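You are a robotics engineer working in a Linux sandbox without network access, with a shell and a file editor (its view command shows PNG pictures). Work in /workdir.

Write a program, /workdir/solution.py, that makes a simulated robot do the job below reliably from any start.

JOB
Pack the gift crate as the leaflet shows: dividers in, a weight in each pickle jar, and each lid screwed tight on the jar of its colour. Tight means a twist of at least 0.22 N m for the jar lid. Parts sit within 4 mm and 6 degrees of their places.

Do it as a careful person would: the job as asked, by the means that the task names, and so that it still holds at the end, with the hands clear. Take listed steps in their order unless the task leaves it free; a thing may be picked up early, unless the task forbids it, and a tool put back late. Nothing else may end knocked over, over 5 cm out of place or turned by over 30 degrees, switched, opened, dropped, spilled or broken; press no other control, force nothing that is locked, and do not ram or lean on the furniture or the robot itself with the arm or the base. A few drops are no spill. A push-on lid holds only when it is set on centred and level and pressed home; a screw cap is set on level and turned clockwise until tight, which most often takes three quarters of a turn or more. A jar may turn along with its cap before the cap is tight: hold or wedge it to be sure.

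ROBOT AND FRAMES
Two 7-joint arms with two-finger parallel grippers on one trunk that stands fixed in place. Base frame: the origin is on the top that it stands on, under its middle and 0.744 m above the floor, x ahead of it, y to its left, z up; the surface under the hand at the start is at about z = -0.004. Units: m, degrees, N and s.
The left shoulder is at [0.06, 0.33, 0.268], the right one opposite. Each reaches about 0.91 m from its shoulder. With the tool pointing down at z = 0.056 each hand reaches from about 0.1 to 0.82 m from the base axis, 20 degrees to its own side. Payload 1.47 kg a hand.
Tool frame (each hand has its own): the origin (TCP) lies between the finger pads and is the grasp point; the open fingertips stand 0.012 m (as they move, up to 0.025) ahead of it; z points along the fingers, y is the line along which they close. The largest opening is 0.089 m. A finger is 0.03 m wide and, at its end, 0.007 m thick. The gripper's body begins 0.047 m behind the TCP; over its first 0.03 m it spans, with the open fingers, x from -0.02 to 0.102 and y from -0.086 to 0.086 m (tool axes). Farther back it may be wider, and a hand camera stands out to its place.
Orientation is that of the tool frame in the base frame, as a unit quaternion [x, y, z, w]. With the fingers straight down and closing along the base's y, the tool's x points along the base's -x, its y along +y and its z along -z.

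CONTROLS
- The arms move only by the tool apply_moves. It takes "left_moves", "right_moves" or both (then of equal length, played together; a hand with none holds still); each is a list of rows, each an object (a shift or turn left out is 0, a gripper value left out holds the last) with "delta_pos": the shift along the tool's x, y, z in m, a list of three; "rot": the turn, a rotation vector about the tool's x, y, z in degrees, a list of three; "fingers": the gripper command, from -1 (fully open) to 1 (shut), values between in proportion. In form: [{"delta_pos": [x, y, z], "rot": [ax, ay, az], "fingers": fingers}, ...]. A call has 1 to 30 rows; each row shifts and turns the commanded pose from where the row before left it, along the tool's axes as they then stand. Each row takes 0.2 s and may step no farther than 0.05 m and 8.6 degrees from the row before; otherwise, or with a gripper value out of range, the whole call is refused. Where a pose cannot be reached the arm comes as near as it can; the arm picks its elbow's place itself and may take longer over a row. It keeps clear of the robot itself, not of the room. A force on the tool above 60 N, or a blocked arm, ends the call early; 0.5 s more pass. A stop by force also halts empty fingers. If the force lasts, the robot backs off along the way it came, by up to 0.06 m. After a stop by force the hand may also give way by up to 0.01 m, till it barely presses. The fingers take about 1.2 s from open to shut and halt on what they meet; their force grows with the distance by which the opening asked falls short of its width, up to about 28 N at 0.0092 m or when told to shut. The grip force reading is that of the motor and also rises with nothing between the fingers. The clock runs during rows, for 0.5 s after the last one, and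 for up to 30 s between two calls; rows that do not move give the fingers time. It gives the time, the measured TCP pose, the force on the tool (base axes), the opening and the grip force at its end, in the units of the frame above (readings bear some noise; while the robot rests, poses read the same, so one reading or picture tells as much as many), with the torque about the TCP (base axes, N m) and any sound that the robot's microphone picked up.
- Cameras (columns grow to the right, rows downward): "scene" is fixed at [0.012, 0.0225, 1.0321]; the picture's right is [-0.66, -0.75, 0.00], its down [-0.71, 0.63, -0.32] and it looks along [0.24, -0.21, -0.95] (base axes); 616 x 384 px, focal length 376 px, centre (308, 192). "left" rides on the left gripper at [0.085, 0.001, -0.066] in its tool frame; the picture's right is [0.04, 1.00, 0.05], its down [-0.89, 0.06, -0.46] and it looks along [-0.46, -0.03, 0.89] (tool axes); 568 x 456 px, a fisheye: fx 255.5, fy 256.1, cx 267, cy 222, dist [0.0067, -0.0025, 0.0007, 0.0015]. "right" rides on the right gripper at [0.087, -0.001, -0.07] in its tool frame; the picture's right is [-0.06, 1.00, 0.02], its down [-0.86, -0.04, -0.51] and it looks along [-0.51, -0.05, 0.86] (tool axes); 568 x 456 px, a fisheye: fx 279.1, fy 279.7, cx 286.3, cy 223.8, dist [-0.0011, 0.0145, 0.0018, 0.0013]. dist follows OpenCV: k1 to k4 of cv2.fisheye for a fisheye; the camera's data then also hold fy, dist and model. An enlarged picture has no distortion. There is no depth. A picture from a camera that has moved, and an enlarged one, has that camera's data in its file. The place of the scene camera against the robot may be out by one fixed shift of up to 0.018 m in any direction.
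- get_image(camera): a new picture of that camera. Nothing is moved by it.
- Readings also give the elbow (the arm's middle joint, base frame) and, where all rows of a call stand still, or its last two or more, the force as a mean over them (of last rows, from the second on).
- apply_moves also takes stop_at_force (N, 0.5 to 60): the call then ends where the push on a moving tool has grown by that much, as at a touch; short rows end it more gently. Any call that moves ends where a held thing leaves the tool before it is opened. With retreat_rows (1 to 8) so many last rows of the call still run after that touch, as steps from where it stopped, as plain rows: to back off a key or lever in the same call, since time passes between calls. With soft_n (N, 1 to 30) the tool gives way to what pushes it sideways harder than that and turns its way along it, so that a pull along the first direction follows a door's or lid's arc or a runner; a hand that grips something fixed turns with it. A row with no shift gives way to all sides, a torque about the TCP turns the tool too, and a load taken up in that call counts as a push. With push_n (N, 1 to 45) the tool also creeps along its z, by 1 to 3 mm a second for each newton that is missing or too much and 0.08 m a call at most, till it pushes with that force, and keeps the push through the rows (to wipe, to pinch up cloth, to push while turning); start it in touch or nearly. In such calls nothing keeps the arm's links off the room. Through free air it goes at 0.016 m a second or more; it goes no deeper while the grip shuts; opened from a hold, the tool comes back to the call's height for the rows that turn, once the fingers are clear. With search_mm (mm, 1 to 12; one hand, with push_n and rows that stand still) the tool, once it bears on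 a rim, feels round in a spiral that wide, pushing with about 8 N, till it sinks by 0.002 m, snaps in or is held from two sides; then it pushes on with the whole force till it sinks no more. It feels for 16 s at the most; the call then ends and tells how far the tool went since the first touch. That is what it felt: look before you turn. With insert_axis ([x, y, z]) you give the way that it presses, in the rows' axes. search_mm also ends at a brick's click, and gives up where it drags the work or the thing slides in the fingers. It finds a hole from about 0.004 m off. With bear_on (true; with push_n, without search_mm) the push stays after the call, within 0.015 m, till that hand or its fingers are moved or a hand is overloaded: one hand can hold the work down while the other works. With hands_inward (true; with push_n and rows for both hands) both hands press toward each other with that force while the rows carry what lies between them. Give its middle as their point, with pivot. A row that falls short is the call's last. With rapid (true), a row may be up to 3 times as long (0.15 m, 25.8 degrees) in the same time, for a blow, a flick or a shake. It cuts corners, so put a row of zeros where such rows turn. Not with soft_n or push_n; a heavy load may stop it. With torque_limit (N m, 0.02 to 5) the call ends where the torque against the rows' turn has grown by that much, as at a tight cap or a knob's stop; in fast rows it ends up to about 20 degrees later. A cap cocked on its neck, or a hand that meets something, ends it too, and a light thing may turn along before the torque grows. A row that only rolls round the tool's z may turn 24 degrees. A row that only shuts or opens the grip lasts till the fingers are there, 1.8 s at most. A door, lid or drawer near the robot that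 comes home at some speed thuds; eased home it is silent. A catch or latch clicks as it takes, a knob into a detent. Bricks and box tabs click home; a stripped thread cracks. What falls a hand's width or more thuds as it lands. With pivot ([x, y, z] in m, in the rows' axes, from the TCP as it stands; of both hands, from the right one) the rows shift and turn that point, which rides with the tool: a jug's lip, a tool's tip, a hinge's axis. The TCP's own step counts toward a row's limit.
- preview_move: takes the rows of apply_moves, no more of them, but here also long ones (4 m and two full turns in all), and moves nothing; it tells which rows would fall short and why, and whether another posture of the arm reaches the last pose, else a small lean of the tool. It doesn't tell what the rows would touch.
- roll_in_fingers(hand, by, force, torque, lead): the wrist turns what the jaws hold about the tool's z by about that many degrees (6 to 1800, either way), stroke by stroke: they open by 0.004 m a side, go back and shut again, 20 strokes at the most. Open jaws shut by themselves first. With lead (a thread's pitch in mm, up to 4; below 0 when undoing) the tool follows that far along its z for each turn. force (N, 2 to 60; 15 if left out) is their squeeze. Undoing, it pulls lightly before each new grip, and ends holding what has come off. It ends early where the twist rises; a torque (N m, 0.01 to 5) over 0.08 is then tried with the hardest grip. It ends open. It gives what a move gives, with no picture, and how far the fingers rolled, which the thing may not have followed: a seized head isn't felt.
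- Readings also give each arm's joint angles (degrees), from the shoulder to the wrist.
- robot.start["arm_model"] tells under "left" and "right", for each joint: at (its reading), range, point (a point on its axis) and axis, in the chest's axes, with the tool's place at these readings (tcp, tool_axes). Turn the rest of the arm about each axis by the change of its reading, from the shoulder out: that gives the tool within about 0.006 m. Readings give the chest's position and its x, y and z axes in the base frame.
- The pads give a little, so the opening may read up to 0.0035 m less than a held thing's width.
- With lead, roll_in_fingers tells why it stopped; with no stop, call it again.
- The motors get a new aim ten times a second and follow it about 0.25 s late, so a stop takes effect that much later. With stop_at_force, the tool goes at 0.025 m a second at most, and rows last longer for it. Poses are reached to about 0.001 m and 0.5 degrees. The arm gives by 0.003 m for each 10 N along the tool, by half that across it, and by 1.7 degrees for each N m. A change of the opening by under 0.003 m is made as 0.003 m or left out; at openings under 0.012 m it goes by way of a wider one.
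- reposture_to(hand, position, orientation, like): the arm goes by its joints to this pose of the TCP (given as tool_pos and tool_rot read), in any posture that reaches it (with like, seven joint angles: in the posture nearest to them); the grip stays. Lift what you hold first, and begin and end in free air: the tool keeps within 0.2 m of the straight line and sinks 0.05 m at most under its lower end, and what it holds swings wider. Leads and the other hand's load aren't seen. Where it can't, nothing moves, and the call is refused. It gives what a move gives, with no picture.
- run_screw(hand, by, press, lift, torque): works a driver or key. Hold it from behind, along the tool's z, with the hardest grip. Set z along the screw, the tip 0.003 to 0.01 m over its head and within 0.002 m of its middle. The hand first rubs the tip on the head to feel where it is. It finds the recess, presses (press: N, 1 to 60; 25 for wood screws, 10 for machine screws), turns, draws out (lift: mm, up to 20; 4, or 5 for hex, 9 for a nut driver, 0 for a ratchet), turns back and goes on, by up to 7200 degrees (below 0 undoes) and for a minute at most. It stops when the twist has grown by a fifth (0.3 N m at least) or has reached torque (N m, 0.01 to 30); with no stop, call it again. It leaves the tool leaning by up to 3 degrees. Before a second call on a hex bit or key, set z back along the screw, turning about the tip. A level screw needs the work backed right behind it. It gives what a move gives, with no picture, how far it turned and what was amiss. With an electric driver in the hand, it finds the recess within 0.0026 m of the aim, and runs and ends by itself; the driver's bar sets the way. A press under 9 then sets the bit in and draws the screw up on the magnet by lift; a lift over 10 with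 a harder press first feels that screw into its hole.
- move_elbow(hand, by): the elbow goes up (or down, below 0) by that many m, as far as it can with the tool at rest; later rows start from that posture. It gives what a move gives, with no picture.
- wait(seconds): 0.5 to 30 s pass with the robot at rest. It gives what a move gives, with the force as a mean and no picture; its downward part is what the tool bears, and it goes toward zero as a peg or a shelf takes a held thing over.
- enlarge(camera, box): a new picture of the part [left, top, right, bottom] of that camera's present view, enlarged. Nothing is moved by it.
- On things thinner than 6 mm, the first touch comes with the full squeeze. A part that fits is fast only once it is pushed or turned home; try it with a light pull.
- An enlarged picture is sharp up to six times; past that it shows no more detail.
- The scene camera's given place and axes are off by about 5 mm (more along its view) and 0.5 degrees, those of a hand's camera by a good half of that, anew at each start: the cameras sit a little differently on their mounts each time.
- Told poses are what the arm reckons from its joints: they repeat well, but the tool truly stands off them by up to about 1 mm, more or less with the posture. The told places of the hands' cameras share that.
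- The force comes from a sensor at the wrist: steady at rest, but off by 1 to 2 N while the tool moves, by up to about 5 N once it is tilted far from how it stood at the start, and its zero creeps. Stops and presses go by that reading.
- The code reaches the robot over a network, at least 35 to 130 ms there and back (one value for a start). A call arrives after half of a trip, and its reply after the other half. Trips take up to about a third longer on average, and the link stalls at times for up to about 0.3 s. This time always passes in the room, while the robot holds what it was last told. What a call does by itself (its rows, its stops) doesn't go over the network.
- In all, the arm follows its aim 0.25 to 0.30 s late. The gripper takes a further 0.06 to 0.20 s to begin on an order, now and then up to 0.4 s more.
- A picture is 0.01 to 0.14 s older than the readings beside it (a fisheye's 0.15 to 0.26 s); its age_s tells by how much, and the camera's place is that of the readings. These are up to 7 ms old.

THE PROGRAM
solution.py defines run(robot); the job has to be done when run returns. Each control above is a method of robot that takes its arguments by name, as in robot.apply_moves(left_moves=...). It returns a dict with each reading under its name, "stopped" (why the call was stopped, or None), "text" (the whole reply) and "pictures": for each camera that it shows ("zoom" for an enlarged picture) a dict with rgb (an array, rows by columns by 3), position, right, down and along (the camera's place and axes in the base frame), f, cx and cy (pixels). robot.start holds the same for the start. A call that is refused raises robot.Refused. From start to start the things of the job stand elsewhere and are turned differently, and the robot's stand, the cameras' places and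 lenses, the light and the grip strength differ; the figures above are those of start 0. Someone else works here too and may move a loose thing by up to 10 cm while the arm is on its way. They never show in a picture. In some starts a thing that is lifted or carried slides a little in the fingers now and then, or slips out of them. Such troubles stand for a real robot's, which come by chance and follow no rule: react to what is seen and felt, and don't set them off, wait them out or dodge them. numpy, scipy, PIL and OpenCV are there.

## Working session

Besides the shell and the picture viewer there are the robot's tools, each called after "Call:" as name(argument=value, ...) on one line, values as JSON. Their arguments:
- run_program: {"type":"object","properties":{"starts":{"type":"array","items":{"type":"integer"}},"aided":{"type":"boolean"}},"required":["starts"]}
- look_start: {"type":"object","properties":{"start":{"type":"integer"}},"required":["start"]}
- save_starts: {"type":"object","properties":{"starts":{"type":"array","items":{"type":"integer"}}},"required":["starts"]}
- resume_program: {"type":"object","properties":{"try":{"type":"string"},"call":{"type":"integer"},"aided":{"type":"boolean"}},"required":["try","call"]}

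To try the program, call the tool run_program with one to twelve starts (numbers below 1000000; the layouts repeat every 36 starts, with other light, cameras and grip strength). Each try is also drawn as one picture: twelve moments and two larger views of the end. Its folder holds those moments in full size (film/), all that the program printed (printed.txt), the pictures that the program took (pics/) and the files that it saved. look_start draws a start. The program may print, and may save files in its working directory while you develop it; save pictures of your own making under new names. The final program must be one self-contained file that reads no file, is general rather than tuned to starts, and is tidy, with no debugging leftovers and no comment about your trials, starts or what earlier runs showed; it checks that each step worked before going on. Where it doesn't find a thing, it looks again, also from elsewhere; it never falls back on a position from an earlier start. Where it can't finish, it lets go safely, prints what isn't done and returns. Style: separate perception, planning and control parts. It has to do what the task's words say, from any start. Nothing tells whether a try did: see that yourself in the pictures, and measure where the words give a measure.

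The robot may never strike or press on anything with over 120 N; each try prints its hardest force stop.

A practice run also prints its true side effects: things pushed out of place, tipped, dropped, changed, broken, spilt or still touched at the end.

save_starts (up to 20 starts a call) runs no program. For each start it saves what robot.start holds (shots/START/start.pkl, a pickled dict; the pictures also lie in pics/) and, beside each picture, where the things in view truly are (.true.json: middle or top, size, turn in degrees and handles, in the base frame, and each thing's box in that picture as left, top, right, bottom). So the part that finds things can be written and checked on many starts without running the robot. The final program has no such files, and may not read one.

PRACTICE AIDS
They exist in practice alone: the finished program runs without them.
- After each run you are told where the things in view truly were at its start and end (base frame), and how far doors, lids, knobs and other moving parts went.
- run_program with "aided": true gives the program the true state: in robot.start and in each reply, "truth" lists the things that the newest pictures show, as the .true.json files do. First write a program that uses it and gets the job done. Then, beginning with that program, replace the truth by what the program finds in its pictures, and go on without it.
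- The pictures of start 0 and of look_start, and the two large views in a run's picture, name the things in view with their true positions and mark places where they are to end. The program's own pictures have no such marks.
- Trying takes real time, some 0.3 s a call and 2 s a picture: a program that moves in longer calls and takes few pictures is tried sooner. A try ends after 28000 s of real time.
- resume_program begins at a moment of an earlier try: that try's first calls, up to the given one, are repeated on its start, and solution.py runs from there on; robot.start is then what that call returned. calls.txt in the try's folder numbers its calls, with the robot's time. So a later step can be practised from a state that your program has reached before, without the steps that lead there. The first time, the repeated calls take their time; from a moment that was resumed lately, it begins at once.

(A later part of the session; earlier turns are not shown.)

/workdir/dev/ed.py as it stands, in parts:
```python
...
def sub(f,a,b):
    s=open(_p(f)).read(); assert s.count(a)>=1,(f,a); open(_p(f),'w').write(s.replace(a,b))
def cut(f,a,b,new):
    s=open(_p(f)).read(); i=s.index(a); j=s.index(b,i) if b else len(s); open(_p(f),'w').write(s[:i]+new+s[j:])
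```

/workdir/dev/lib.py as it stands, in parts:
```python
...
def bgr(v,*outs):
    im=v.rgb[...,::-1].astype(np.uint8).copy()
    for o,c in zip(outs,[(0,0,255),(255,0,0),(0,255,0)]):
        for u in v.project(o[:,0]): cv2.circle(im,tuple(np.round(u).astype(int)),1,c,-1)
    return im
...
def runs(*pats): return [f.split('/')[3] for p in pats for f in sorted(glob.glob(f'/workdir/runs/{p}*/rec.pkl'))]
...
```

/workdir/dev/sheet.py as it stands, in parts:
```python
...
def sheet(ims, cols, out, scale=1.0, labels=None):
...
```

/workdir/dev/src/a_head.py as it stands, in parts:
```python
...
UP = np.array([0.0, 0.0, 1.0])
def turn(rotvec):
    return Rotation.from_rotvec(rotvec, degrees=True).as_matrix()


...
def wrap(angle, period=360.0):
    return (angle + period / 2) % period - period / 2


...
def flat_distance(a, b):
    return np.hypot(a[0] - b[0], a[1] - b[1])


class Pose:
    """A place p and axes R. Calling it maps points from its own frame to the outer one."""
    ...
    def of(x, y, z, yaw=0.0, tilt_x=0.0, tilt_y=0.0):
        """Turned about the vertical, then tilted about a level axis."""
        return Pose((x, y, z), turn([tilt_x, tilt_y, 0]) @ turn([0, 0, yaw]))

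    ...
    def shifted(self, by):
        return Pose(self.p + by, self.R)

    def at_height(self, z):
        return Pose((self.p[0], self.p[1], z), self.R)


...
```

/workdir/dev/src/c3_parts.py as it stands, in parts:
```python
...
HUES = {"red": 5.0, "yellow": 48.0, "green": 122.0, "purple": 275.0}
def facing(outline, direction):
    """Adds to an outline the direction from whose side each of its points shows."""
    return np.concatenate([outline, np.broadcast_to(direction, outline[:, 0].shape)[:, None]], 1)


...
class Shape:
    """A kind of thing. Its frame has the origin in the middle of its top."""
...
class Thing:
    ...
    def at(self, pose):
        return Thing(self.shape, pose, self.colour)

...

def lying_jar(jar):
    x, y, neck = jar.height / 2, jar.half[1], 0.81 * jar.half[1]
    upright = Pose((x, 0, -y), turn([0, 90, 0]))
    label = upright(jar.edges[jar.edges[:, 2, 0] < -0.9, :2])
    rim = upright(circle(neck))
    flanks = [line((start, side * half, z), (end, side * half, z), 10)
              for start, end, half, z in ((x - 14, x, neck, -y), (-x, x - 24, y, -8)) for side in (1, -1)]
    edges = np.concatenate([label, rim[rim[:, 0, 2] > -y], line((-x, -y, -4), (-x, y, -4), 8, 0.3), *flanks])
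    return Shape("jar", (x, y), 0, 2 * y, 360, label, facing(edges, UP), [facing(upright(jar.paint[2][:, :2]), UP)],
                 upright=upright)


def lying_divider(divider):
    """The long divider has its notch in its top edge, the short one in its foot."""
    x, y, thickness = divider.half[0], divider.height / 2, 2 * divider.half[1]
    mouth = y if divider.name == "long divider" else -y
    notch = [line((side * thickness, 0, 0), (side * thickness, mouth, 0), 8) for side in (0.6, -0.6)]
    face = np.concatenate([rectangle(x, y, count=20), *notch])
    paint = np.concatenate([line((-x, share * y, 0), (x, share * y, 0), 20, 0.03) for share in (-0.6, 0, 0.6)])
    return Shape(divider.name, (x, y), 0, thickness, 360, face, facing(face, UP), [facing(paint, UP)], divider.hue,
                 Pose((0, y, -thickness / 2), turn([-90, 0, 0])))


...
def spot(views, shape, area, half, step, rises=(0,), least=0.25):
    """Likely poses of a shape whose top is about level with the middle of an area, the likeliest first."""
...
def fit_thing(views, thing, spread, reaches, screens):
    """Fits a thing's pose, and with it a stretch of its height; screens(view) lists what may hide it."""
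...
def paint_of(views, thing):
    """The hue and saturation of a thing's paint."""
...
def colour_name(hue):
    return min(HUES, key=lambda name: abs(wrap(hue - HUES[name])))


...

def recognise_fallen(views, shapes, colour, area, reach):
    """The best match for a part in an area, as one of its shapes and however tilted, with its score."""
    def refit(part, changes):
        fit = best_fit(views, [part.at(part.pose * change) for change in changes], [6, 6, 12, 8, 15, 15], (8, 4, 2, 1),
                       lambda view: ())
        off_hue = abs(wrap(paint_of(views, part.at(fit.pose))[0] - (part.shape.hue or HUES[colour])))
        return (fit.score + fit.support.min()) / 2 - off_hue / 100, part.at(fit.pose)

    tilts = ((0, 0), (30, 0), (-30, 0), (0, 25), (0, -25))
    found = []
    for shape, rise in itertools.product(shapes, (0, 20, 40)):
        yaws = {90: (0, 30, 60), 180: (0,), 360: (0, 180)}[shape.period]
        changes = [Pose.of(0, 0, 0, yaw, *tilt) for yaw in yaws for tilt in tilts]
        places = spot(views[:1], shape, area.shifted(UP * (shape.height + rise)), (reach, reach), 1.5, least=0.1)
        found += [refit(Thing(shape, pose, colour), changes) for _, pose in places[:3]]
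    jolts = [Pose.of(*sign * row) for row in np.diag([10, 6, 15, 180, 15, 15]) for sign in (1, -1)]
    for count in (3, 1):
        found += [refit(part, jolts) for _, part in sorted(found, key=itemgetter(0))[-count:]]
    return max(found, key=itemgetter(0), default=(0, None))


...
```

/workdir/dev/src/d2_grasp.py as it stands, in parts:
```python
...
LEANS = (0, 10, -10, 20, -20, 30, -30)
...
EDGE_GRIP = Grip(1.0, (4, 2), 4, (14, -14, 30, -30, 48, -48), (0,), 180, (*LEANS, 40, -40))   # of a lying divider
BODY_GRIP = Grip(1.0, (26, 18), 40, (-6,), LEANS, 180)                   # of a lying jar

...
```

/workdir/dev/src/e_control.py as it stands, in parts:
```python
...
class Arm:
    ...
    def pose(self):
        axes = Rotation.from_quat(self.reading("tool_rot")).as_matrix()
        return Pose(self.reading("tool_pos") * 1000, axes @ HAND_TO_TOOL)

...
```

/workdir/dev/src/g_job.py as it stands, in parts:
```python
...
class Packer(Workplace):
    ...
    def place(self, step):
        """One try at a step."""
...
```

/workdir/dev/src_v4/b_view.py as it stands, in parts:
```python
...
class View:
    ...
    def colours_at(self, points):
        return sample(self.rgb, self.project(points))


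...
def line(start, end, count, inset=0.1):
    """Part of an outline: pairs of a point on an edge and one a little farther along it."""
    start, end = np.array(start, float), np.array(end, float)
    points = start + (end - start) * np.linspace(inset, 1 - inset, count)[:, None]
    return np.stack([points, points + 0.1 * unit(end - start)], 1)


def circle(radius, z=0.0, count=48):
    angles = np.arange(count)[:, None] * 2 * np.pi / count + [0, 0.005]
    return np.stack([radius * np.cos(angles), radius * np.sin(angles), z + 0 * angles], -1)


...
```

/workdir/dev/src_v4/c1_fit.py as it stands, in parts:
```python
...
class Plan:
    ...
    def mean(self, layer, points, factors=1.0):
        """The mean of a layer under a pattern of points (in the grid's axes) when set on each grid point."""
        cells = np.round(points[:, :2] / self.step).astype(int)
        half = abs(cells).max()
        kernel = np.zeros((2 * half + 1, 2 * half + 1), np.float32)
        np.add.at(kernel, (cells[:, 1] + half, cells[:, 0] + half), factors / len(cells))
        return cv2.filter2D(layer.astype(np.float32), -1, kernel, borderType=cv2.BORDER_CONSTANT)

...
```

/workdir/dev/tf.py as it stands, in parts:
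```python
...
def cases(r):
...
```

View /tmp/o.png

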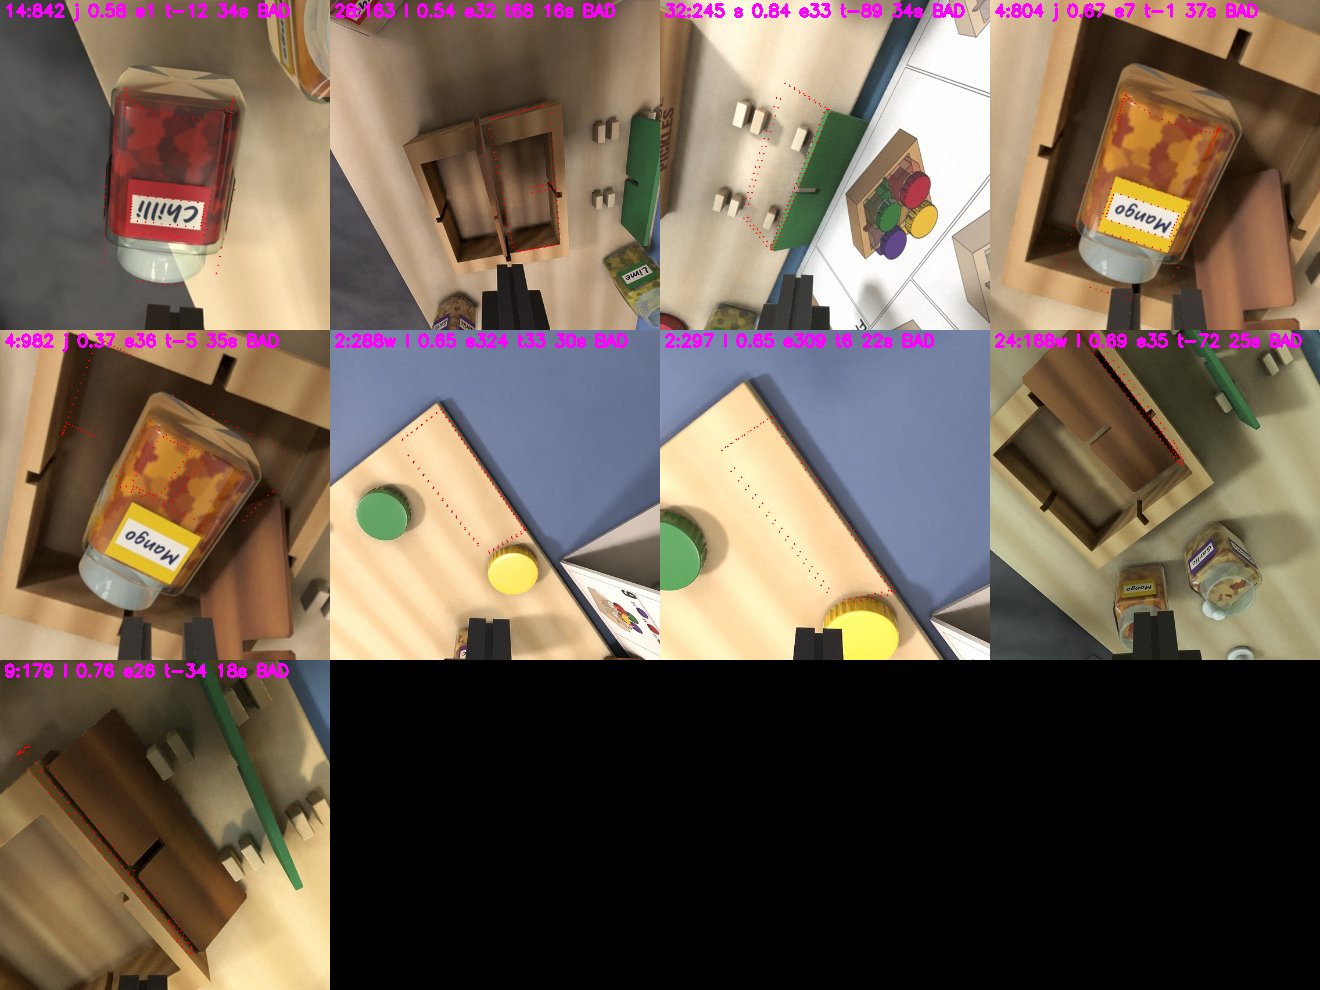

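```bash
cd /workdir/dev; export OMP_NUM_THREADS=1 OPENBLAS_NUM_THREADS=1; python3 - <<'E'
from ed import *
f='c3_parts.py'
sub(f,'def recognise_fallen','''def off_colour(views, part):
    """By how many degrees of hue, up to 30, a part differs from what the views show in its place."""
    shape = part.shape
    if not shape.hue:
        return 30 * (colour_name(paint_of(views, part)[0]) != part.colour)
    lattice = np.array(list(itertools.product(np.linspace(-0.9, 0.9, 12), (-0.7, 0, 0.7), (-0.15, -0.5, -0.85))))
    colours = np.array([view.colours_at(part.pose(lattice * (*shape.half, shape.height))) for view in views])
    return np.minimum(abs(wrap(cv2.cvtColor(colours, cv2.COLOR_RGB2HSV)[..., 0] - shape.hue)), 30).mean()


def recognise_fallen''')
sub(f,'''        off_hue = abs(wrap(paint_of(views, part.at(fit.pose))[0] - (part.shape.hue or HUES[colour])))
''','')
sub(f,"off_hue / 100","off_colour(views, part.at(fit.pose)) / 60")
cut(f,"def lying_jar","def lying_divider",'''def lying_jar(jar):
    """Its origin is the middle of the label that faces up, and x points to its mouth."""
    mouth, foot, y, neck = 0.4525 * jar.height, -0.5475 * jar.height, jar.half[1], 0.81 * jar.half[1]
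    upright = Pose((mouth, 0, -y), turn([0, 90, 0]))
    label = upright(jar.edges[jar.edges[:, 2, 0] < -0.9, :2])
    rim = upright(circle(neck))
    flanks = [line((start, side * half, z), (end, side * half, z), 10)
              for start, end, half, z in ((mouth - 12, mouth, neck, -y), (foot + 3, 14, y, -8)) for side in (1, -1)]
    edges = np.concatenate([label, rim[rim[:, 0, 2] > -y], line((foot, -y, -4), (foot, y, -4), 8, 0.3), *flanks])
    return Shape("jar", (-foot, y), 0, 2 * y, 360, label, facing(edges, UP), [facing(upright(jar.paint[2][:, :2]), UP)],
                 upright=upright)


''')
sub('d2_grasp.py',"40, (-6,), LEANS, 180)  ","40, (10, -10), LEANS, 180)")
E
python3 - <<'E'
from tf import *
ims=[]
for r in runs('022'):
  for n,a,t in cases(r):
    if t['tilt']==90 and 'jar' in t['name']:
        V=a[0]; sh=a[1][1]; T=np.array(t['centre'])*1e3
        sp=spot(V[:1],sh,a[3].shifted(UP*sh.height),(90,90),1.5,least=0.1)
        print(r,n,[(round(s,2),round(flat_distance(p.p,T))) for s,p in sp[:4]],end=' ')
        p=min(sp,key=lambda s:flat_distance(s[1].p,T))[1]
        F=[fit_thing(V,Thing(sh,p.at_height(T[2]+25)*Pose.of(0,0,0,y)),[6,6,12,8,3,3],(4,2,1),lambda v:()) for y in (0,180)]
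        print([f.support for f in F]); f=max(F,key=lambda f:f.score)
        ims+=[cv2.resize(bgr(v,f.pose(sh.edges[:,:2])),(390,390)) for v in V[:2]]
sheet(ims,4,'/tmp/o.png')
E
```

```text
022_start14 842 [(0.87, 3), (0.66, 16), (0.53, 25), (0.49, 44)] [array([0.67, 0.7 , 0.67]), array([0.71, 0.86, 0.69])]
022_start3 544 [(0.89, 4), (0.6, 23), (0.54, 33), (0.52, 50)] [array([0.63, 0.62, 0.59]), array([0.88, 0.84, 0.68])]
022_start4 804 [(0.93, 4), (0.72, 25), (0.69, 27), (0.63, 28)] [array([0.73, 0.76, 0.67]), array([0.9, 0.9, 0.6])]
022_start4 982 [(0.89, 4), (0.67, 24), (0.66, 27), (0.65, 27)] [array([0.64, 0.55, 0.6 ]), array([0.88, 0.76, 0.48])]
```

View /tmp/o.png

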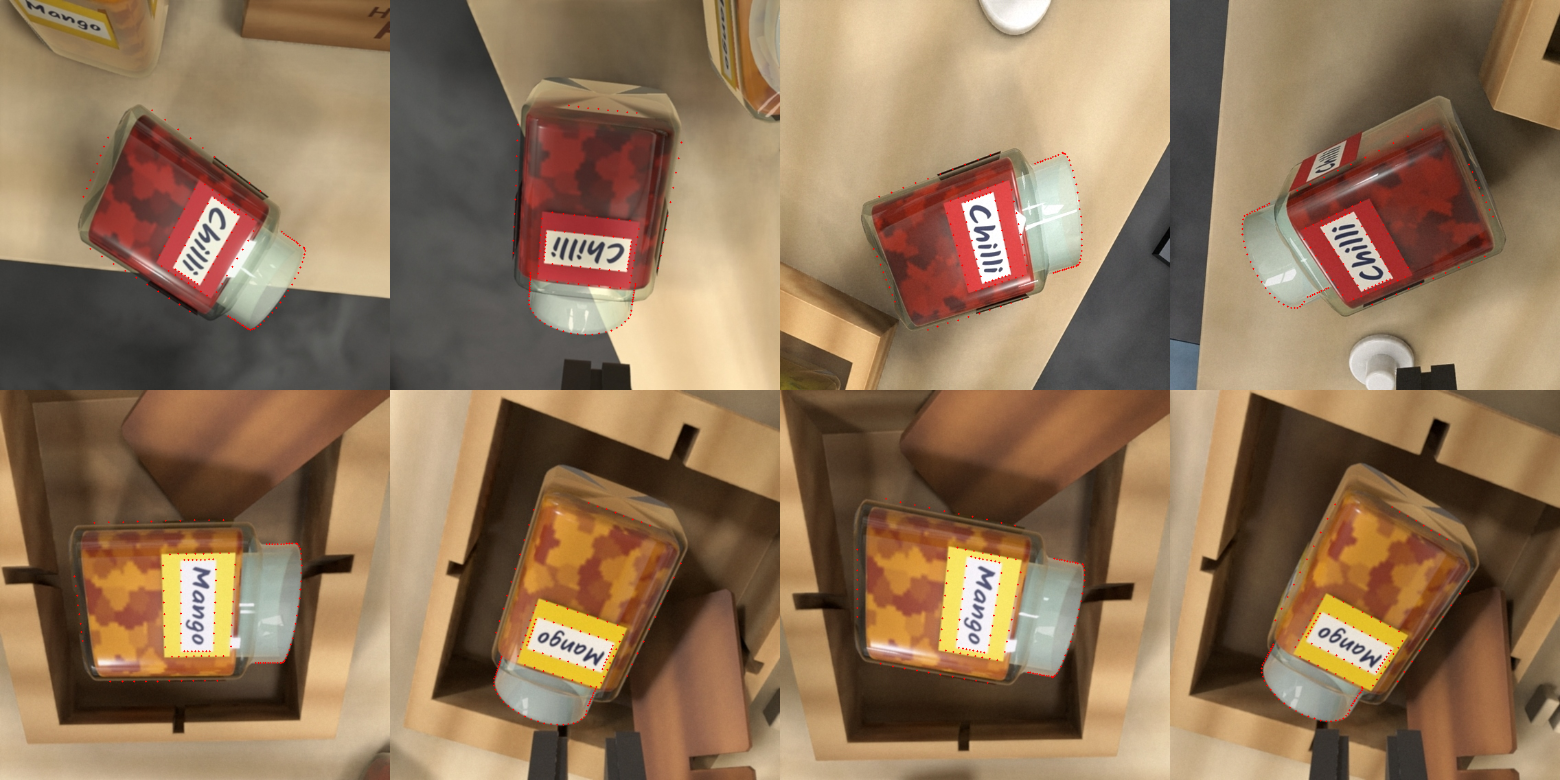

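```bash
cd /workdir/dev && wc -l src/*.py && cat build.sh && cat src/a_head.py src/b_view.py
```

```text
  127 src/a_head.py
   71 src/b_view.py
  129 src/c1_fit.py
   63 src/c2_crate.py
  317 src/c3_parts.py
   52 src/c4_leaflet.py
   44 src/d1_reach.py
  155 src/d2_grasp.py
   27 src/d3_steps.py
  177 src/e_control.py
  265 src/f_look.py
  353 src/g_job.py
 1780 total
#!/bin/sh
# build.sh [extra files] -> dev build with spy ; build.sh final -> tidy build
cd /workdir/dev
if [ "$1" = final ]; then cat src/*.py | grep -v '# DEV' > ../solution.py; else cat src/*.py "$@" spy.py > ../solution.py; fi
python3 -m py_compile ../solution.py && wc -l ../solution.py
"""Packs the pickle gift crate as its leaflet shows.

Lengths are in millimetres and angles in degrees; only class Arm and class View deal in metres.
The file runs from shared geometry through perception, planning and control to the job's steps.
"""
import itertools
from contextlib import suppress
from dataclasses import dataclass
from functools import lru_cache
from operator import itemgetter

import cv2
import numpy as np
from scipy.ndimage import gaussian_filter1d, maximum_filter
from scipy.optimize import least_squares, linear_sum_assignment
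from scipy.spatial.distance import cdist
from scipy.spatial.transform import Rotation


class Stuck(Exception):
    """The job cannot be finished."""


class Trouble(Exception):
    """Something did not work out, and may be tried again."""


class Slipped(Trouble):
    """A part fell out of the fingers."""

    def __init__(self, part):
        super().__init__(f"the {part} slipped out of the fingers")
        self.part = part


def persist(tries, action, *arguments):
    """Repeats an action until it ends without trouble."""
    for _ in range(tries - 1):
        with suppress(Trouble):
            return action(*arguments)
    return action(*arguments)


# ======================================================================== geometry

UP = np.array([0.0, 0.0, 1.0])


def turn(rotvec):
    return Rotation.from_rotvec(rotvec, degrees=True).as_matrix()


def turn_of(matrix):
    return Rotation.from_matrix(matrix).as_rotvec(degrees=True)


def wrap(angle, period=360.0):
    return (angle + period / 2) % period - period / 2


def unit(vector):
    return vector / np.maximum(np.linalg.norm(vector, axis=-1, keepdims=True), 1e-9)


def bearing(vector):
    return np.degrees(np.arctan2(vector[1], vector[0]))


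def toward(angle):
    return np.array([np.cos(np.radians(angle)), np.sin(np.radians(angle)), 0.0])


def flat_distance(a, b):
    return np.hypot(a[0] - b[0], a[1] - b[1])


class Pose:
    """A place p and axes R. Calling it maps points from its own frame to the outer one."""

    def __init__(self, p=(0, 0, 0), R=None):
        self.p = np.array(p, float)
        self.R = np.eye(3) if R is None else R

    @staticmethod
    def of(x, y, z, yaw=0.0, tilt_x=0.0, tilt_y=0.0):
        """Turned about the vertical, then tilted about a level axis."""
        return Pose((x, y, z), turn([tilt_x, tilt_y, 0]) @ turn([0, 0, yaw]))

    def numbers(self):
        """The arguments of Pose.of that give this pose."""
        tilt = unit(np.cross(UP, self.R[:, 2])) * self.tilt
        return np.r_[self.p, bearing(turn(-tilt) @ self.R[:, 0]), tilt[:2]]

    @property
    def tilt(self):
        return np.degrees(np.arccos(np.clip(self.R[2, 2], -1, 1)))

    @property
    def yaw(self):
        return self.numbers()[3]

    def __call__(self, points):
        return np.asarray(points, float) @ self.R.T + self.p

    def __mul__(self, other):
        return Pose(self(other.p), self.R @ other.R)

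    def inverse(self):
        return Pose(-self.p @ self.R, self.R.T)

    def shifted(self, by):
        return Pose(self.p + by, self.R)

    def at_height(self, z):
        return Pose((self.p[0], self.p[1], z), self.R)


# A hand's pose has its origin at the TCP, x toward the camera and z up the wrist.
HAND_TO_TOOL = np.diag([1.0, -1.0, -1.0])
WIDEST_OPENING = 89.0


def fingertip_lead(opening):
    """How far the fingertips stand beyond the TCP; they swing on links 55 mm long."""
    return np.sqrt(55.0 ** 2 - (opening / 2 - 9.0) ** 2) - 30.0


# ======================================================================== perception: pictures

class View:
    """A picture with its camera's pose; mount corrects the told pose, hand is the hand's pose."""

    def __init__(self, picture, mount, hand, opening=WIDEST_OPENING):
        axes = np.array([picture["right"], picture["down"], picture["along"]]).T
        told = Pose(np.array(picture["position"]) * 1000, Rotation.from_matrix(axes).as_matrix())
        self.camera = told * mount
        self.hand, self.opening = hand, opening
        self.rgb = np.asarray(picture["rgb"], np.float32)
        self.tones = cv2.GaussianBlur(np.log(self.rgb + 25), (0, 0), 0.8)
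        self.size = np.array(self.rgb.shape[1::-1])
        self.focal = np.array([picture["f"], picture.get("fy", picture["f"])])
        self.centre = np.array([picture["cx"], picture["cy"]]) - 0.5
        self.fisheye = picture["dist"] if picture.get("model") == "fisheye" else None

    def project(self, points):
        rays = (np.asarray(points, float) - self.camera.p) @ self.camera.R
        if self.fisheye is None:
            stretch = 1 / np.maximum(rays[..., 2], 1.0)
        else:
            aside = np.maximum(np.hypot(rays[..., 0], rays[..., 1]), 1e-9)
            angle = np.arctan2(aside, rays[..., 2])
            stretch = angle * np.polyval([*self.fisheye[::-1], 1], angle ** 2) / aside
        return rays[..., :2] * stretch[..., None] * self.focal + self.centre

    def contains(self, pixels, margin=3):
        return ((pixels > margin) & (pixels < self.size - 1 - margin)).all(-1)

    def shows(self, points):
        """Whether points lie in the picture and on the free side of the fingers."""
        rays = unit(points - self.camera.p)
        in_hand = rays @ self.hand.R
        return (self.contains(self.project(points)) & (rays @ self.camera.R[:, 2] > 0.55)
                & (in_hand[..., 0] > 0.74 * in_hand[..., 2]))

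    def colours_at(self, points):
        return sample(self.rgb, self.project(points))


def sample(image, pixels):
    grid = np.clip(pixels, -1e4, 1e4).astype(np.float32).reshape(-1, pixels.shape[-2], 2)
    values = cv2.remap(image, grid, None, cv2.INTER_LINEAR, borderMode=cv2.BORDER_REPLICATE)
    return values.reshape(*pixels.shape[:-1], *image.shape[2:])


def likeness(colours, hue):
    """The saturation of colours that have about this hue, and 0 for all others."""
    hsv = cv2.cvtColor(colours.reshape(1, -1, 3), cv2.COLOR_RGB2HSV).reshape(colours.shape)
    tolerance = 20 if hue < 60 else 50
    return hsv[..., 1] * np.exp(-(wrap(hsv[..., 0] - hue) / tolerance) ** 2)


def line(start, end, count, inset=0.1):
    """Part of an outline: pairs of a point on an edge and one a little farther along it."""
    start, end = np.array(start, float), np.array(end, float)
    points = start + (end - start) * np.linspace(inset, 1 - inset, count)[:, None]
    return np.stack([points, points + 0.1 * unit(end - start)], 1)


def circle(radius, z=0.0, count=48):
    angles = np.arange(count)[:, None] * 2 * np.pi / count + [0, 0.005]
    return np.stack([radius * np.cos(angles), radius * np.sin(angles), z + 0 * angles], -1)


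def rectangle(half_x, half_y, z=0.0, count=16, inset=0.05):
    corners = [(half_x, half_y, z), (-half_x, half_y, z), (-half_x, -half_y, z), (half_x, -half_y, z)]
    return np.concatenate([line(corners[i - 1], corners[i], count, inset) for i in range(4)])
```

```bash
cd /workdir/dev && cat src/g_job.py
```

```text
# ======================================================================== control: the job's steps

ROUND_NUDGES = [Pose()] + [Pose(radius * toward(way + 30 * ring)) for ring, radius in enumerate((1.2, 2.1, 2.8))
                           for way in (0, 180, 60, 240, 120, 300)]
SIDE_NUDGES = [0, 0.5, -0.5, 0, 1, -1, 0.3, -0.3, 1.5, -1.5, 0.8, -0.8, 2.1, -2.1, 2.8, -2.8]
DIVIDER_SLANT = 10.0
STROKE = range(12, -13, -3)   # the turns of the hand at which a finger stays in the gap between two lids
LID_PLAY = 3.6                # how far the fingers open in that gap
RUNNING, FIRM, TIGHT = 0.075, 0.28, 0.36   # twists in N m; 0.22 is asked for


class Packer(Workplace):
    """Takes the parts and puts them in their places."""

    def __init__(self, robot):
        super().__init__(robot)
        self.todo = None         # the steps that are left
        self.first_seen = None   # the fit of the held part just after it was taken

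    def shut_on(self, arm, part, grasp):
        """Shuts a hand on a part and notes how it sits in the fingers; tells whether they got it."""
        arm.set_opening(0)
        x, _, z, yaw, *tilt = (arm.pose.inverse() * part.pose).numbers()
        log("shut", arm.opening - grasp.width, x, z)  # DEV
        if not -min(4.5, grasp.width / 2) < arm.opening - grasp.width < 3:
            arm.set_opening(grasp.opening)
            return False
        arm.held = part.at(Pose.of(x, 0, z, yaw if part.shape.period else 0, *tilt))
        self.first_seen = fit_held(arm.view_held(), arm.held)
        log("held", self.first_seen.values, self.first_seen.score, arm.pose, true(part.shape.name, part.pose.p))  # DEV
        return True

    def grasp(self, part, grasp):
        """Takes a part off the ground."""
        arm, closing = self.arm, grasp.hand.R[:, 1]
        along_pads = unit(UP - closing * closing[2])
        self.travel(grasp.hand.at_height(max(self.ground + 140, grasp.hand.p[2] + 40)))
        arm.set_opening(grasp.opening)
        for rise, stride in ((30, 5), (0, 2.5)):
            view = arm.look_closely(part.pose((0, 0, -part.shape.height / 3)), 1.2 * max(part.shape.half) + 15)
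            fit = fit_thing([view], part, [1, 1, 1, 0.5, 0, 0], (2, 1), self.screens)
            log("still there", fit.pose.p - part.pose.p, fit.score, true(part.shape.name, part.pose.p))  # DEV
            if fit.score < 0.45 or flat_distance(fit.pose.p, part.pose.p) > 2.5:
                raise Trouble(f"the {part} is no longer where it was seen")
            goal = grasp.hand.shifted(along_pads * rise)
            if not arm.creep(goal, stride) and arm.pose.p[2] > goal.p[2] + 2:
                raise Trouble(f"the hand met something on its way to the {part}")
        if part.shape.flat:
            arm.press_down(3)
        if not self.shut_on(arm, part, grasp):
            raise Trouble(f"the fingers did not shut on the {part}")
        self.loose.remove(part)
        arm.go(arm.aim.shifted(UP * 25), 6)

    def drag_free(self, plate):
        """Drags a lying plate with the fingertips away from what keeps the fingers from its edges."""
        arm = self.arm
        drags = plan_drags(arm.shoulder, plate, self.obstacles(plate))
        if drags:
            hand, shift = drags[(len(self.failed[arm]) - 1) % len(drags)]
            log("drag", hand, shift, len(drags))  # DEV
            self.travel(hand.shifted(UP * 110))
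            arm.set_opening(0)
            arm.go(hand.shifted(UP * 25), 15)
            arm.creep(hand.shifted(-UP * 25), 2, 3)
            arm.press_down(4)
            arm.move(arm.aim.shifted(shift), 2.5, push_n=5)
            arm.go(arm.aim.shifted(UP * 25), 5)
            self.view_crate(Pose(UP * 135))

    def hand_over(self):
        """The other hand takes the held part, which was picked up on its side, by its top."""
        giver, taker = sorted(self.all_arms, key=lambda arm: arm is not self.arm)
        held = giver.held
        if held.shape.flat and held.pose.tilt > 15:
            raise Trouble(f"the {held} has to be laid flat first")
        part = Thing(self.shapes[held.shape.name], held.pose * held.shape.upright, held.colour)
        offer, grasp = plan_handover(giver.shoulder, taker.shoulder, part, giver.opening, self.bench.p * (1, 0, 1) + UP * 200)
        log("handover", offer, offer * grasp.hand, part.pose.inverse() * grasp.hand)  # DEV
        self.travel(offer)
        hand = giver.pose * grasp.hand
        try:
            taker.set_opening(grasp.opening)
            taker.go(hand * Pose(UP * 130))
            taker.go(hand * Pose(UP * 35), 15)
            if not (taker.creep(hand, 2.5, 3) and self.shut_on(taker, part.at(giver.pose * part.pose), grasp)):
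                raise Trouble(f"the other hand did not get the {part}")
            giver.held, self.arm = None, taker
            giver.set_opening(giver.opening + 2 * LET_GO)
        finally:
            idle = giver if self.arm is taker else taker
            idle.move(idle.aim * Pose(UP * 40), 8)
            idle.move(idle.aim * Pose(UP * 160))
            self.park(idle)

    def take(self, step):
        part = self.find(step.name, step.colour)
        log("found", part, part.pose, true(step.name, part.pose.p))  # DEV
        grasp = plan_grasp(self.arm.shoulder, part, self.obstacles(part), self.failed[self.arm])
        self.failed[self.arm].append(grasp.hand if grasp else self.arm.pose)
        if not grasp:
            if part.shape.flat:
                self.drag_free(part)
            raise Trouble(f"there is no way to take the {part}")
        log("grasp", grasp.cost, part.pose.inverse() * grasp.hand, grasp.opening - grasp.width)  # DEV
        self.grasp(part, grasp)
        self.failed[self.arm].pop()
        if part.shape.upright:
            self.hand_over()

    def base_of(self, step):
        """The crate or the jar that takes a step's part."""
        return next((part for part in self.packed if (part.shape.name, part.colour) == ("jar", step.jar)), self.crate)

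    def seat_of(self, step):
        return self.base_of(step).pose * step.seat

    def bring_over(self, step):
        """Carries the held part over its place and measures both anew; gives the pose in which it is to end."""
        arm, base = self.arm, self.base_of(step)
        if step.jar and arm.held.pose.tilt > 5:
            raise Trouble(f"the {arm.held} has to be taken straight from above")
        yaw = plan_turn(arm.shoulder, arm.held, arm.opening, self.seat_of(step), self.obstacles())
        if yaw is None:
            raise Trouble(f"the arm cannot bring the {arm.held} to its place")
        seat = step.seat * Pose.of(0, 0, 0, yaw)
        hover = self.crate.pose.inverse() * base.pose * seat * arm.held.pose.inverse()
        views = self.view_crate(hover.at_height(max(135, 88 + arm.held.shape.height)))
        if step.jar:
            fit = fit_thing(views, base, [1.5, 1.5, 0.7, 2, 0, 0], (2.5, 1.2, 0.7), lambda view: self.screens(view, base))
            log("jar", fit.values[:4], fit.values[:4] - base.pose.numbers()[:4], fit.support, true("jar", base.pose.p))  # DEV
            if fit.score < 0.3:
                raise Trouble(f"the {base} does not show in its cell")
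            base.pose = Pose(fit.pose.p, base.pose.R)
        slide = slide_since(self.first_seen, arm.view_held(), arm.held)
        log("slid" if slide.any() else "steady", arm.held, slide, arm.pose, true(arm.held.shape.name, arm.pose.p))  # DEV
        arm.held.pose = arm.held.pose.shifted(slide)
        return base.pose * seat

    def feel_in(self, frame, start, goal, nudges, stride=1.3):
        """Brings the held part from a start to a goal, both given in a frame.

        Where it catches, the hand backs off and tries with the frame nudged. Gives the frame in which it went in.
        """
        arm, first = self.arm, 0
        grip = arm.held.pose.inverse()
        arm.creep(frame * start * grip, 4)
        for nudge in nudges:
            way = path(arm.shoulder, frame * nudge * start * grip, frame * nudge * goal * grip, stride)
            if nudge is not nudges[0]:
                arm.move(way[first], 2)
            if arm.creep(way[-1], stride, 3.5):
                log("in", arm.held, nudge, (frame * goal).inverse() * arm.load.pose)  # DEV
                return frame * nudge
            log("caught", arm.held, nudge, (frame * goal).inverse() * arm.load.pose)  # DEV
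            first = np.argmin([abs(hand.p[2] - 2 * stride - arm.pose.p[2]) for hand in way[:-2]])
            arm.move(way[first], 2)
        raise Trouble(f"the {arm.held} does not go into its place")

    def lower_onto(self, seat, force):
        """Lowers the held part until its seat bears it."""
        arm = self.arm
        hand = seat * arm.held.pose.inverse()
        if arm.aim.p[2] < hand.p[2] + 12 or arm.creep(hand.shifted(UP * 10), 2.5):
            arm.creep(hand.shifted(-UP * 8), force=4)
        arm.press_down(force)
        log("seated", seat.inverse() * arm.load.pose)  # DEV
        if arm.load.pose.p[2] > seat.p[2] + 10:
            raise Trouble(f"the {arm.held} stops short of its seat")

    def release(self):
        """Opens the fingers a little and draws them off; gives the part as it then stands."""
        part, self.arm.held = self.arm.load, None
        self.loose.append(part)
        self.arm.draw_off(self.arm.opening + LET_GO)
        return part

    def locate(self, part, step):
        """Looks for a part on its seat; gives its pose if it sits there, or None."""
        base = self.base_of(step)
        askew = np.copysign(40, roll_of(self.arm.shoulder, self.arm.pose)) if part.shape.hue else 0
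        hover = self.crate.pose.inverse() * Pose.of(*self.seat_of(step).p, self.arm.pose.yaw - askew)
        for height in (135, 160):
            views = self.view_crate(hover.at_height(height))
            seat = self.seat_of(step)
            fit = fit_thing(views, part.at(seat), [2, 2, 2, 2 * bool(part.shape.period), 2, 2], (3, 1.5, 0.8),
                            lambda view: self.screens(view, base if step.jar else None))
            miss = seat.inverse() * fit.pose
            log("confirm", part, miss, fit.support, true(part.shape.name, seat.p))  # DEV
            if (fit.score > 0.5 and fit.support.min() > 0.3
                    and np.hypot(*miss.p[:2]) < 4 and abs(miss.p[2]) < 5 and miss.tilt < 6):
                return Pose(fit.pose.p, seat.R)
        return None

    def tick_off(self, step, part):
        self.todo.remove(step)
        self.packed.append(part)

    def confirm(self, part, step):
        """Ticks a step off if a loose part shows on its seat, and tells whether it does."""
        pose = self.locate(part, step)
        if pose:
            self.loose.remove(part)
            self.tick_off(step, part.at(pose))
        return bool(pose)

    def set_down(self):
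        """Stands the held part on a free spot of the board."""
        arm = self.arm
        goal = plan_rest(arm.shoulder, arm.held, arm.opening, self.bench, [self.crate, *self.loose], self.obstacles())
        self.travel(goal.shifted(UP * 40))
        arm.creep(goal.shifted(UP * 10), 3)
        arm.creep(goal.shifted(-UP * 5))
        arm.press_down(3)
        self.release()

    def put_divider(self, seat):
        """One end goes into its slot first; then the divider is swung level about that end."""
        held = self.arm.held
        length = 2 * held.shape.half[0]
        end = -np.copysign(1, held.pose.inverse().p[0])
        depth = length / 2 * np.sin(np.radians(DIVIDER_SLANT))
        hinge = seat * Pose((end * length / 2, 0, -DIVIDER_RISE))
        level = Pose((-end * length / 2, 0, held.shape.height - depth))
        slanted = Pose(R=turn([0, end * DIVIDER_SLANT, 0])) * level
        hinge = self.feel_in(hinge, slanted.shifted(UP * (depth + 8)), slanted,
                             [Pose((0, aside, 0)) for aside in SIDE_NUDGES])
        hinge = self.feel_in(hinge * Pose((end, 0, 0)), slanted, level,
                             [Pose.of(0, 0, 0, np.degrees(aside / length)) for aside in SIDE_NUDGES], 0.9)
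        self.lower_onto((hinge * level).at_height(seat.p[2]), 8)

    def put_jar(self, seat):
        self.lower_onto(self.feel_in(seat, Pose(UP * 55), Pose(UP * 28), ROUND_NUDGES), 5)

    def put_weight(self, seat):
        """The fingers do not fit into the neck, so they let go with their tips just over the rim."""
        arm = self.arm
        rise = 2.5 - WEIGHT_RISE + fingertip_lead(arm.opening) + arm.held.pose.p[2]
        self.feel_in(seat, Pose(UP * (arm.held.shape.height + 8)), Pose(UP * rise), ROUND_NUDGES)

    def put_lid(self, seat):
        on_thread = seat.shifted(UP * LID_TRAVEL)
        self.lower_onto(self.feel_in(on_thread, Pose(UP * 13), Pose(UP * 3), ROUND_NUDGES), 5)

    def turn_tight(self, hand, width):
        """Turns a lid in short strokes while it runs freely, and in small steps once its seal bites.

        The square jar wedges in its cell, and the push keeps the crate from turning along.
        Tells whether the lid got tight.
        """
        arm = self.arm
        idle, free, twists = arm.reading("wrist_torque")[2], True, [0]
        for stroke in range(40):
            arm.regrip(hand * Pose.of(0, 0, 0, STROKE[0]), width + LID_PLAY)
            if abs(arm.opening - width) > 2:
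                return False
            if free:
                free = not arm.twist(hand, STROKE, 8, torque_limit=0.25) and arm.reading("wrist_torque")[2] - idle < RUNNING
                log("screw", stroke, free, arm.reading("wrist_torque")[2] - idle, arm.reading("wrist_force"), hand.inverse() * arm.pose)  # DEV
                continue
            for yaw in range(10, -11, -2):
                arm.twist(hand, (yaw + 1, yaw, yaw), 10 + 30 * twists[-1])
                twists.append(arm.reading("wrist_torque")[2] - idle)
                if twists[-1] > TIGHT or min(twists[-5:]) > FIRM:
                    log("tight", stroke, (100 * np.array(twists)).round().astype(int).tolist(), arm.reading("wrist_force"))  # DEV
                    return True
                if yaw <= 4 and twists[-1] < RUNNING:
                    free = True
                    break
            if min(twists[-35:]) > 2 * RUNNING:
                break
        return False

    def screw_down(self, step):
        """Screws the held lid tight. Where that is cut short, it measures the lid anew and goes on."""
        arm = self.arm
        lid, arm.held, width = arm.load, None, arm.opening
        square = arm.aim.yaw - self.crate.pose.yaw
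        rim = np.median([part.pose.p[2] for part in self.packed if part.shape.name == "jar"])
        arm.set_opening(width + LID_PLAY)
        for attempt in range(4):
            with suppress(Trouble):
                hand = Pose.of(*lid.pose.p[:2], rim - 1.5 + fingertip_lead(width), self.crate.pose.yaw + square)
                if attempt:
                    self.travel(hand.shifted(UP * 25))
                tight = arm.creep(hand, force=10) and self.turn_tight(hand, width)
                arm.draw_off(width + LID_PLAY)
                seen = self.locate(lid, step)
                log("screwed", tight, seen and seen.p[2] - rim)  # DEV
                lid = lid.at(seen or lid.pose)
                if tight and seen and seen.p[2] < rim + LID_RISE + 2.8:
                    return self.tick_off(step, lid)
        raise Stuck(f"the {lid} did not get tight")

    def recover(self, part):
        """Looks for a part that slipped out of the fingers; it may have fallen into a place that is meant for it."""
        self.loose.append(part)
        near = [step for step in self.todo if (step.name, step.colour) == (part.shape.name, part.colour)
                and step.name != "lid" and flat_distance(part.pose.p, self.seat_of(step).p) < 30]
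        if not any(self.confirm(part, step) for step in near):
            self.verify(part)

    def place(self, step):
        """One try at a step."""
        put = {"jar": self.put_jar, "weight": self.put_weight, "lid": self.put_lid}.get(step.name, self.put_divider)
        try:
            if self.arm.held:
                self.set_down()
            self.take(step)
            put(self.bring_over(step))
        except Slipped as slip:
            log("SLIP", slip, slip.part.pose)  # DEV
            self.recover(slip.part)
        else:
            if step.name == "lid":
                self.screw_down(step)
            else:
                self.confirm(self.release(), step)
        if step in self.todo:
            raise Trouble(f"the {step} does not sit in its place")

    def prepare(self):
        """Finds the crate, reads the leaflet and looks for the parts."""
        for arm in self.all_arms:
            self.park(arm)
        self.calibrate(*self.find_crate(LOOKOUTS, self.all_arms))
        self.todo = plan_steps(self.read_leaflet(), self.scale)
        self.survey()

    def work(self):
        while self.todo:
            self.failed = {arm: [] for arm in self.all_arms}
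            persist(8, self.place, self.todo[0])

    def withdraw(self):
        """Stands down what is still held and clears the hands."""
        if self.arm and self.arm.held:
            self.set_down()
        self.use(None)


def run(robot):
    packer = Packer(robot)
    try:
        persist(3, packer.prepare)
        packer.work()
        print("The crate is packed and all lids are tight.")
    except (Trouble, Stuck, robot.Refused) as reason:
        print(f"Gave up: {reason}. Not done: {', '.join(map(str, packer.todo or ['all steps']))}.")
    try:
        persist(3, packer.withdraw)
    except (Trouble, robot.Refused) as reason:
        print(f"The hands are not clear: {reason}.")
```

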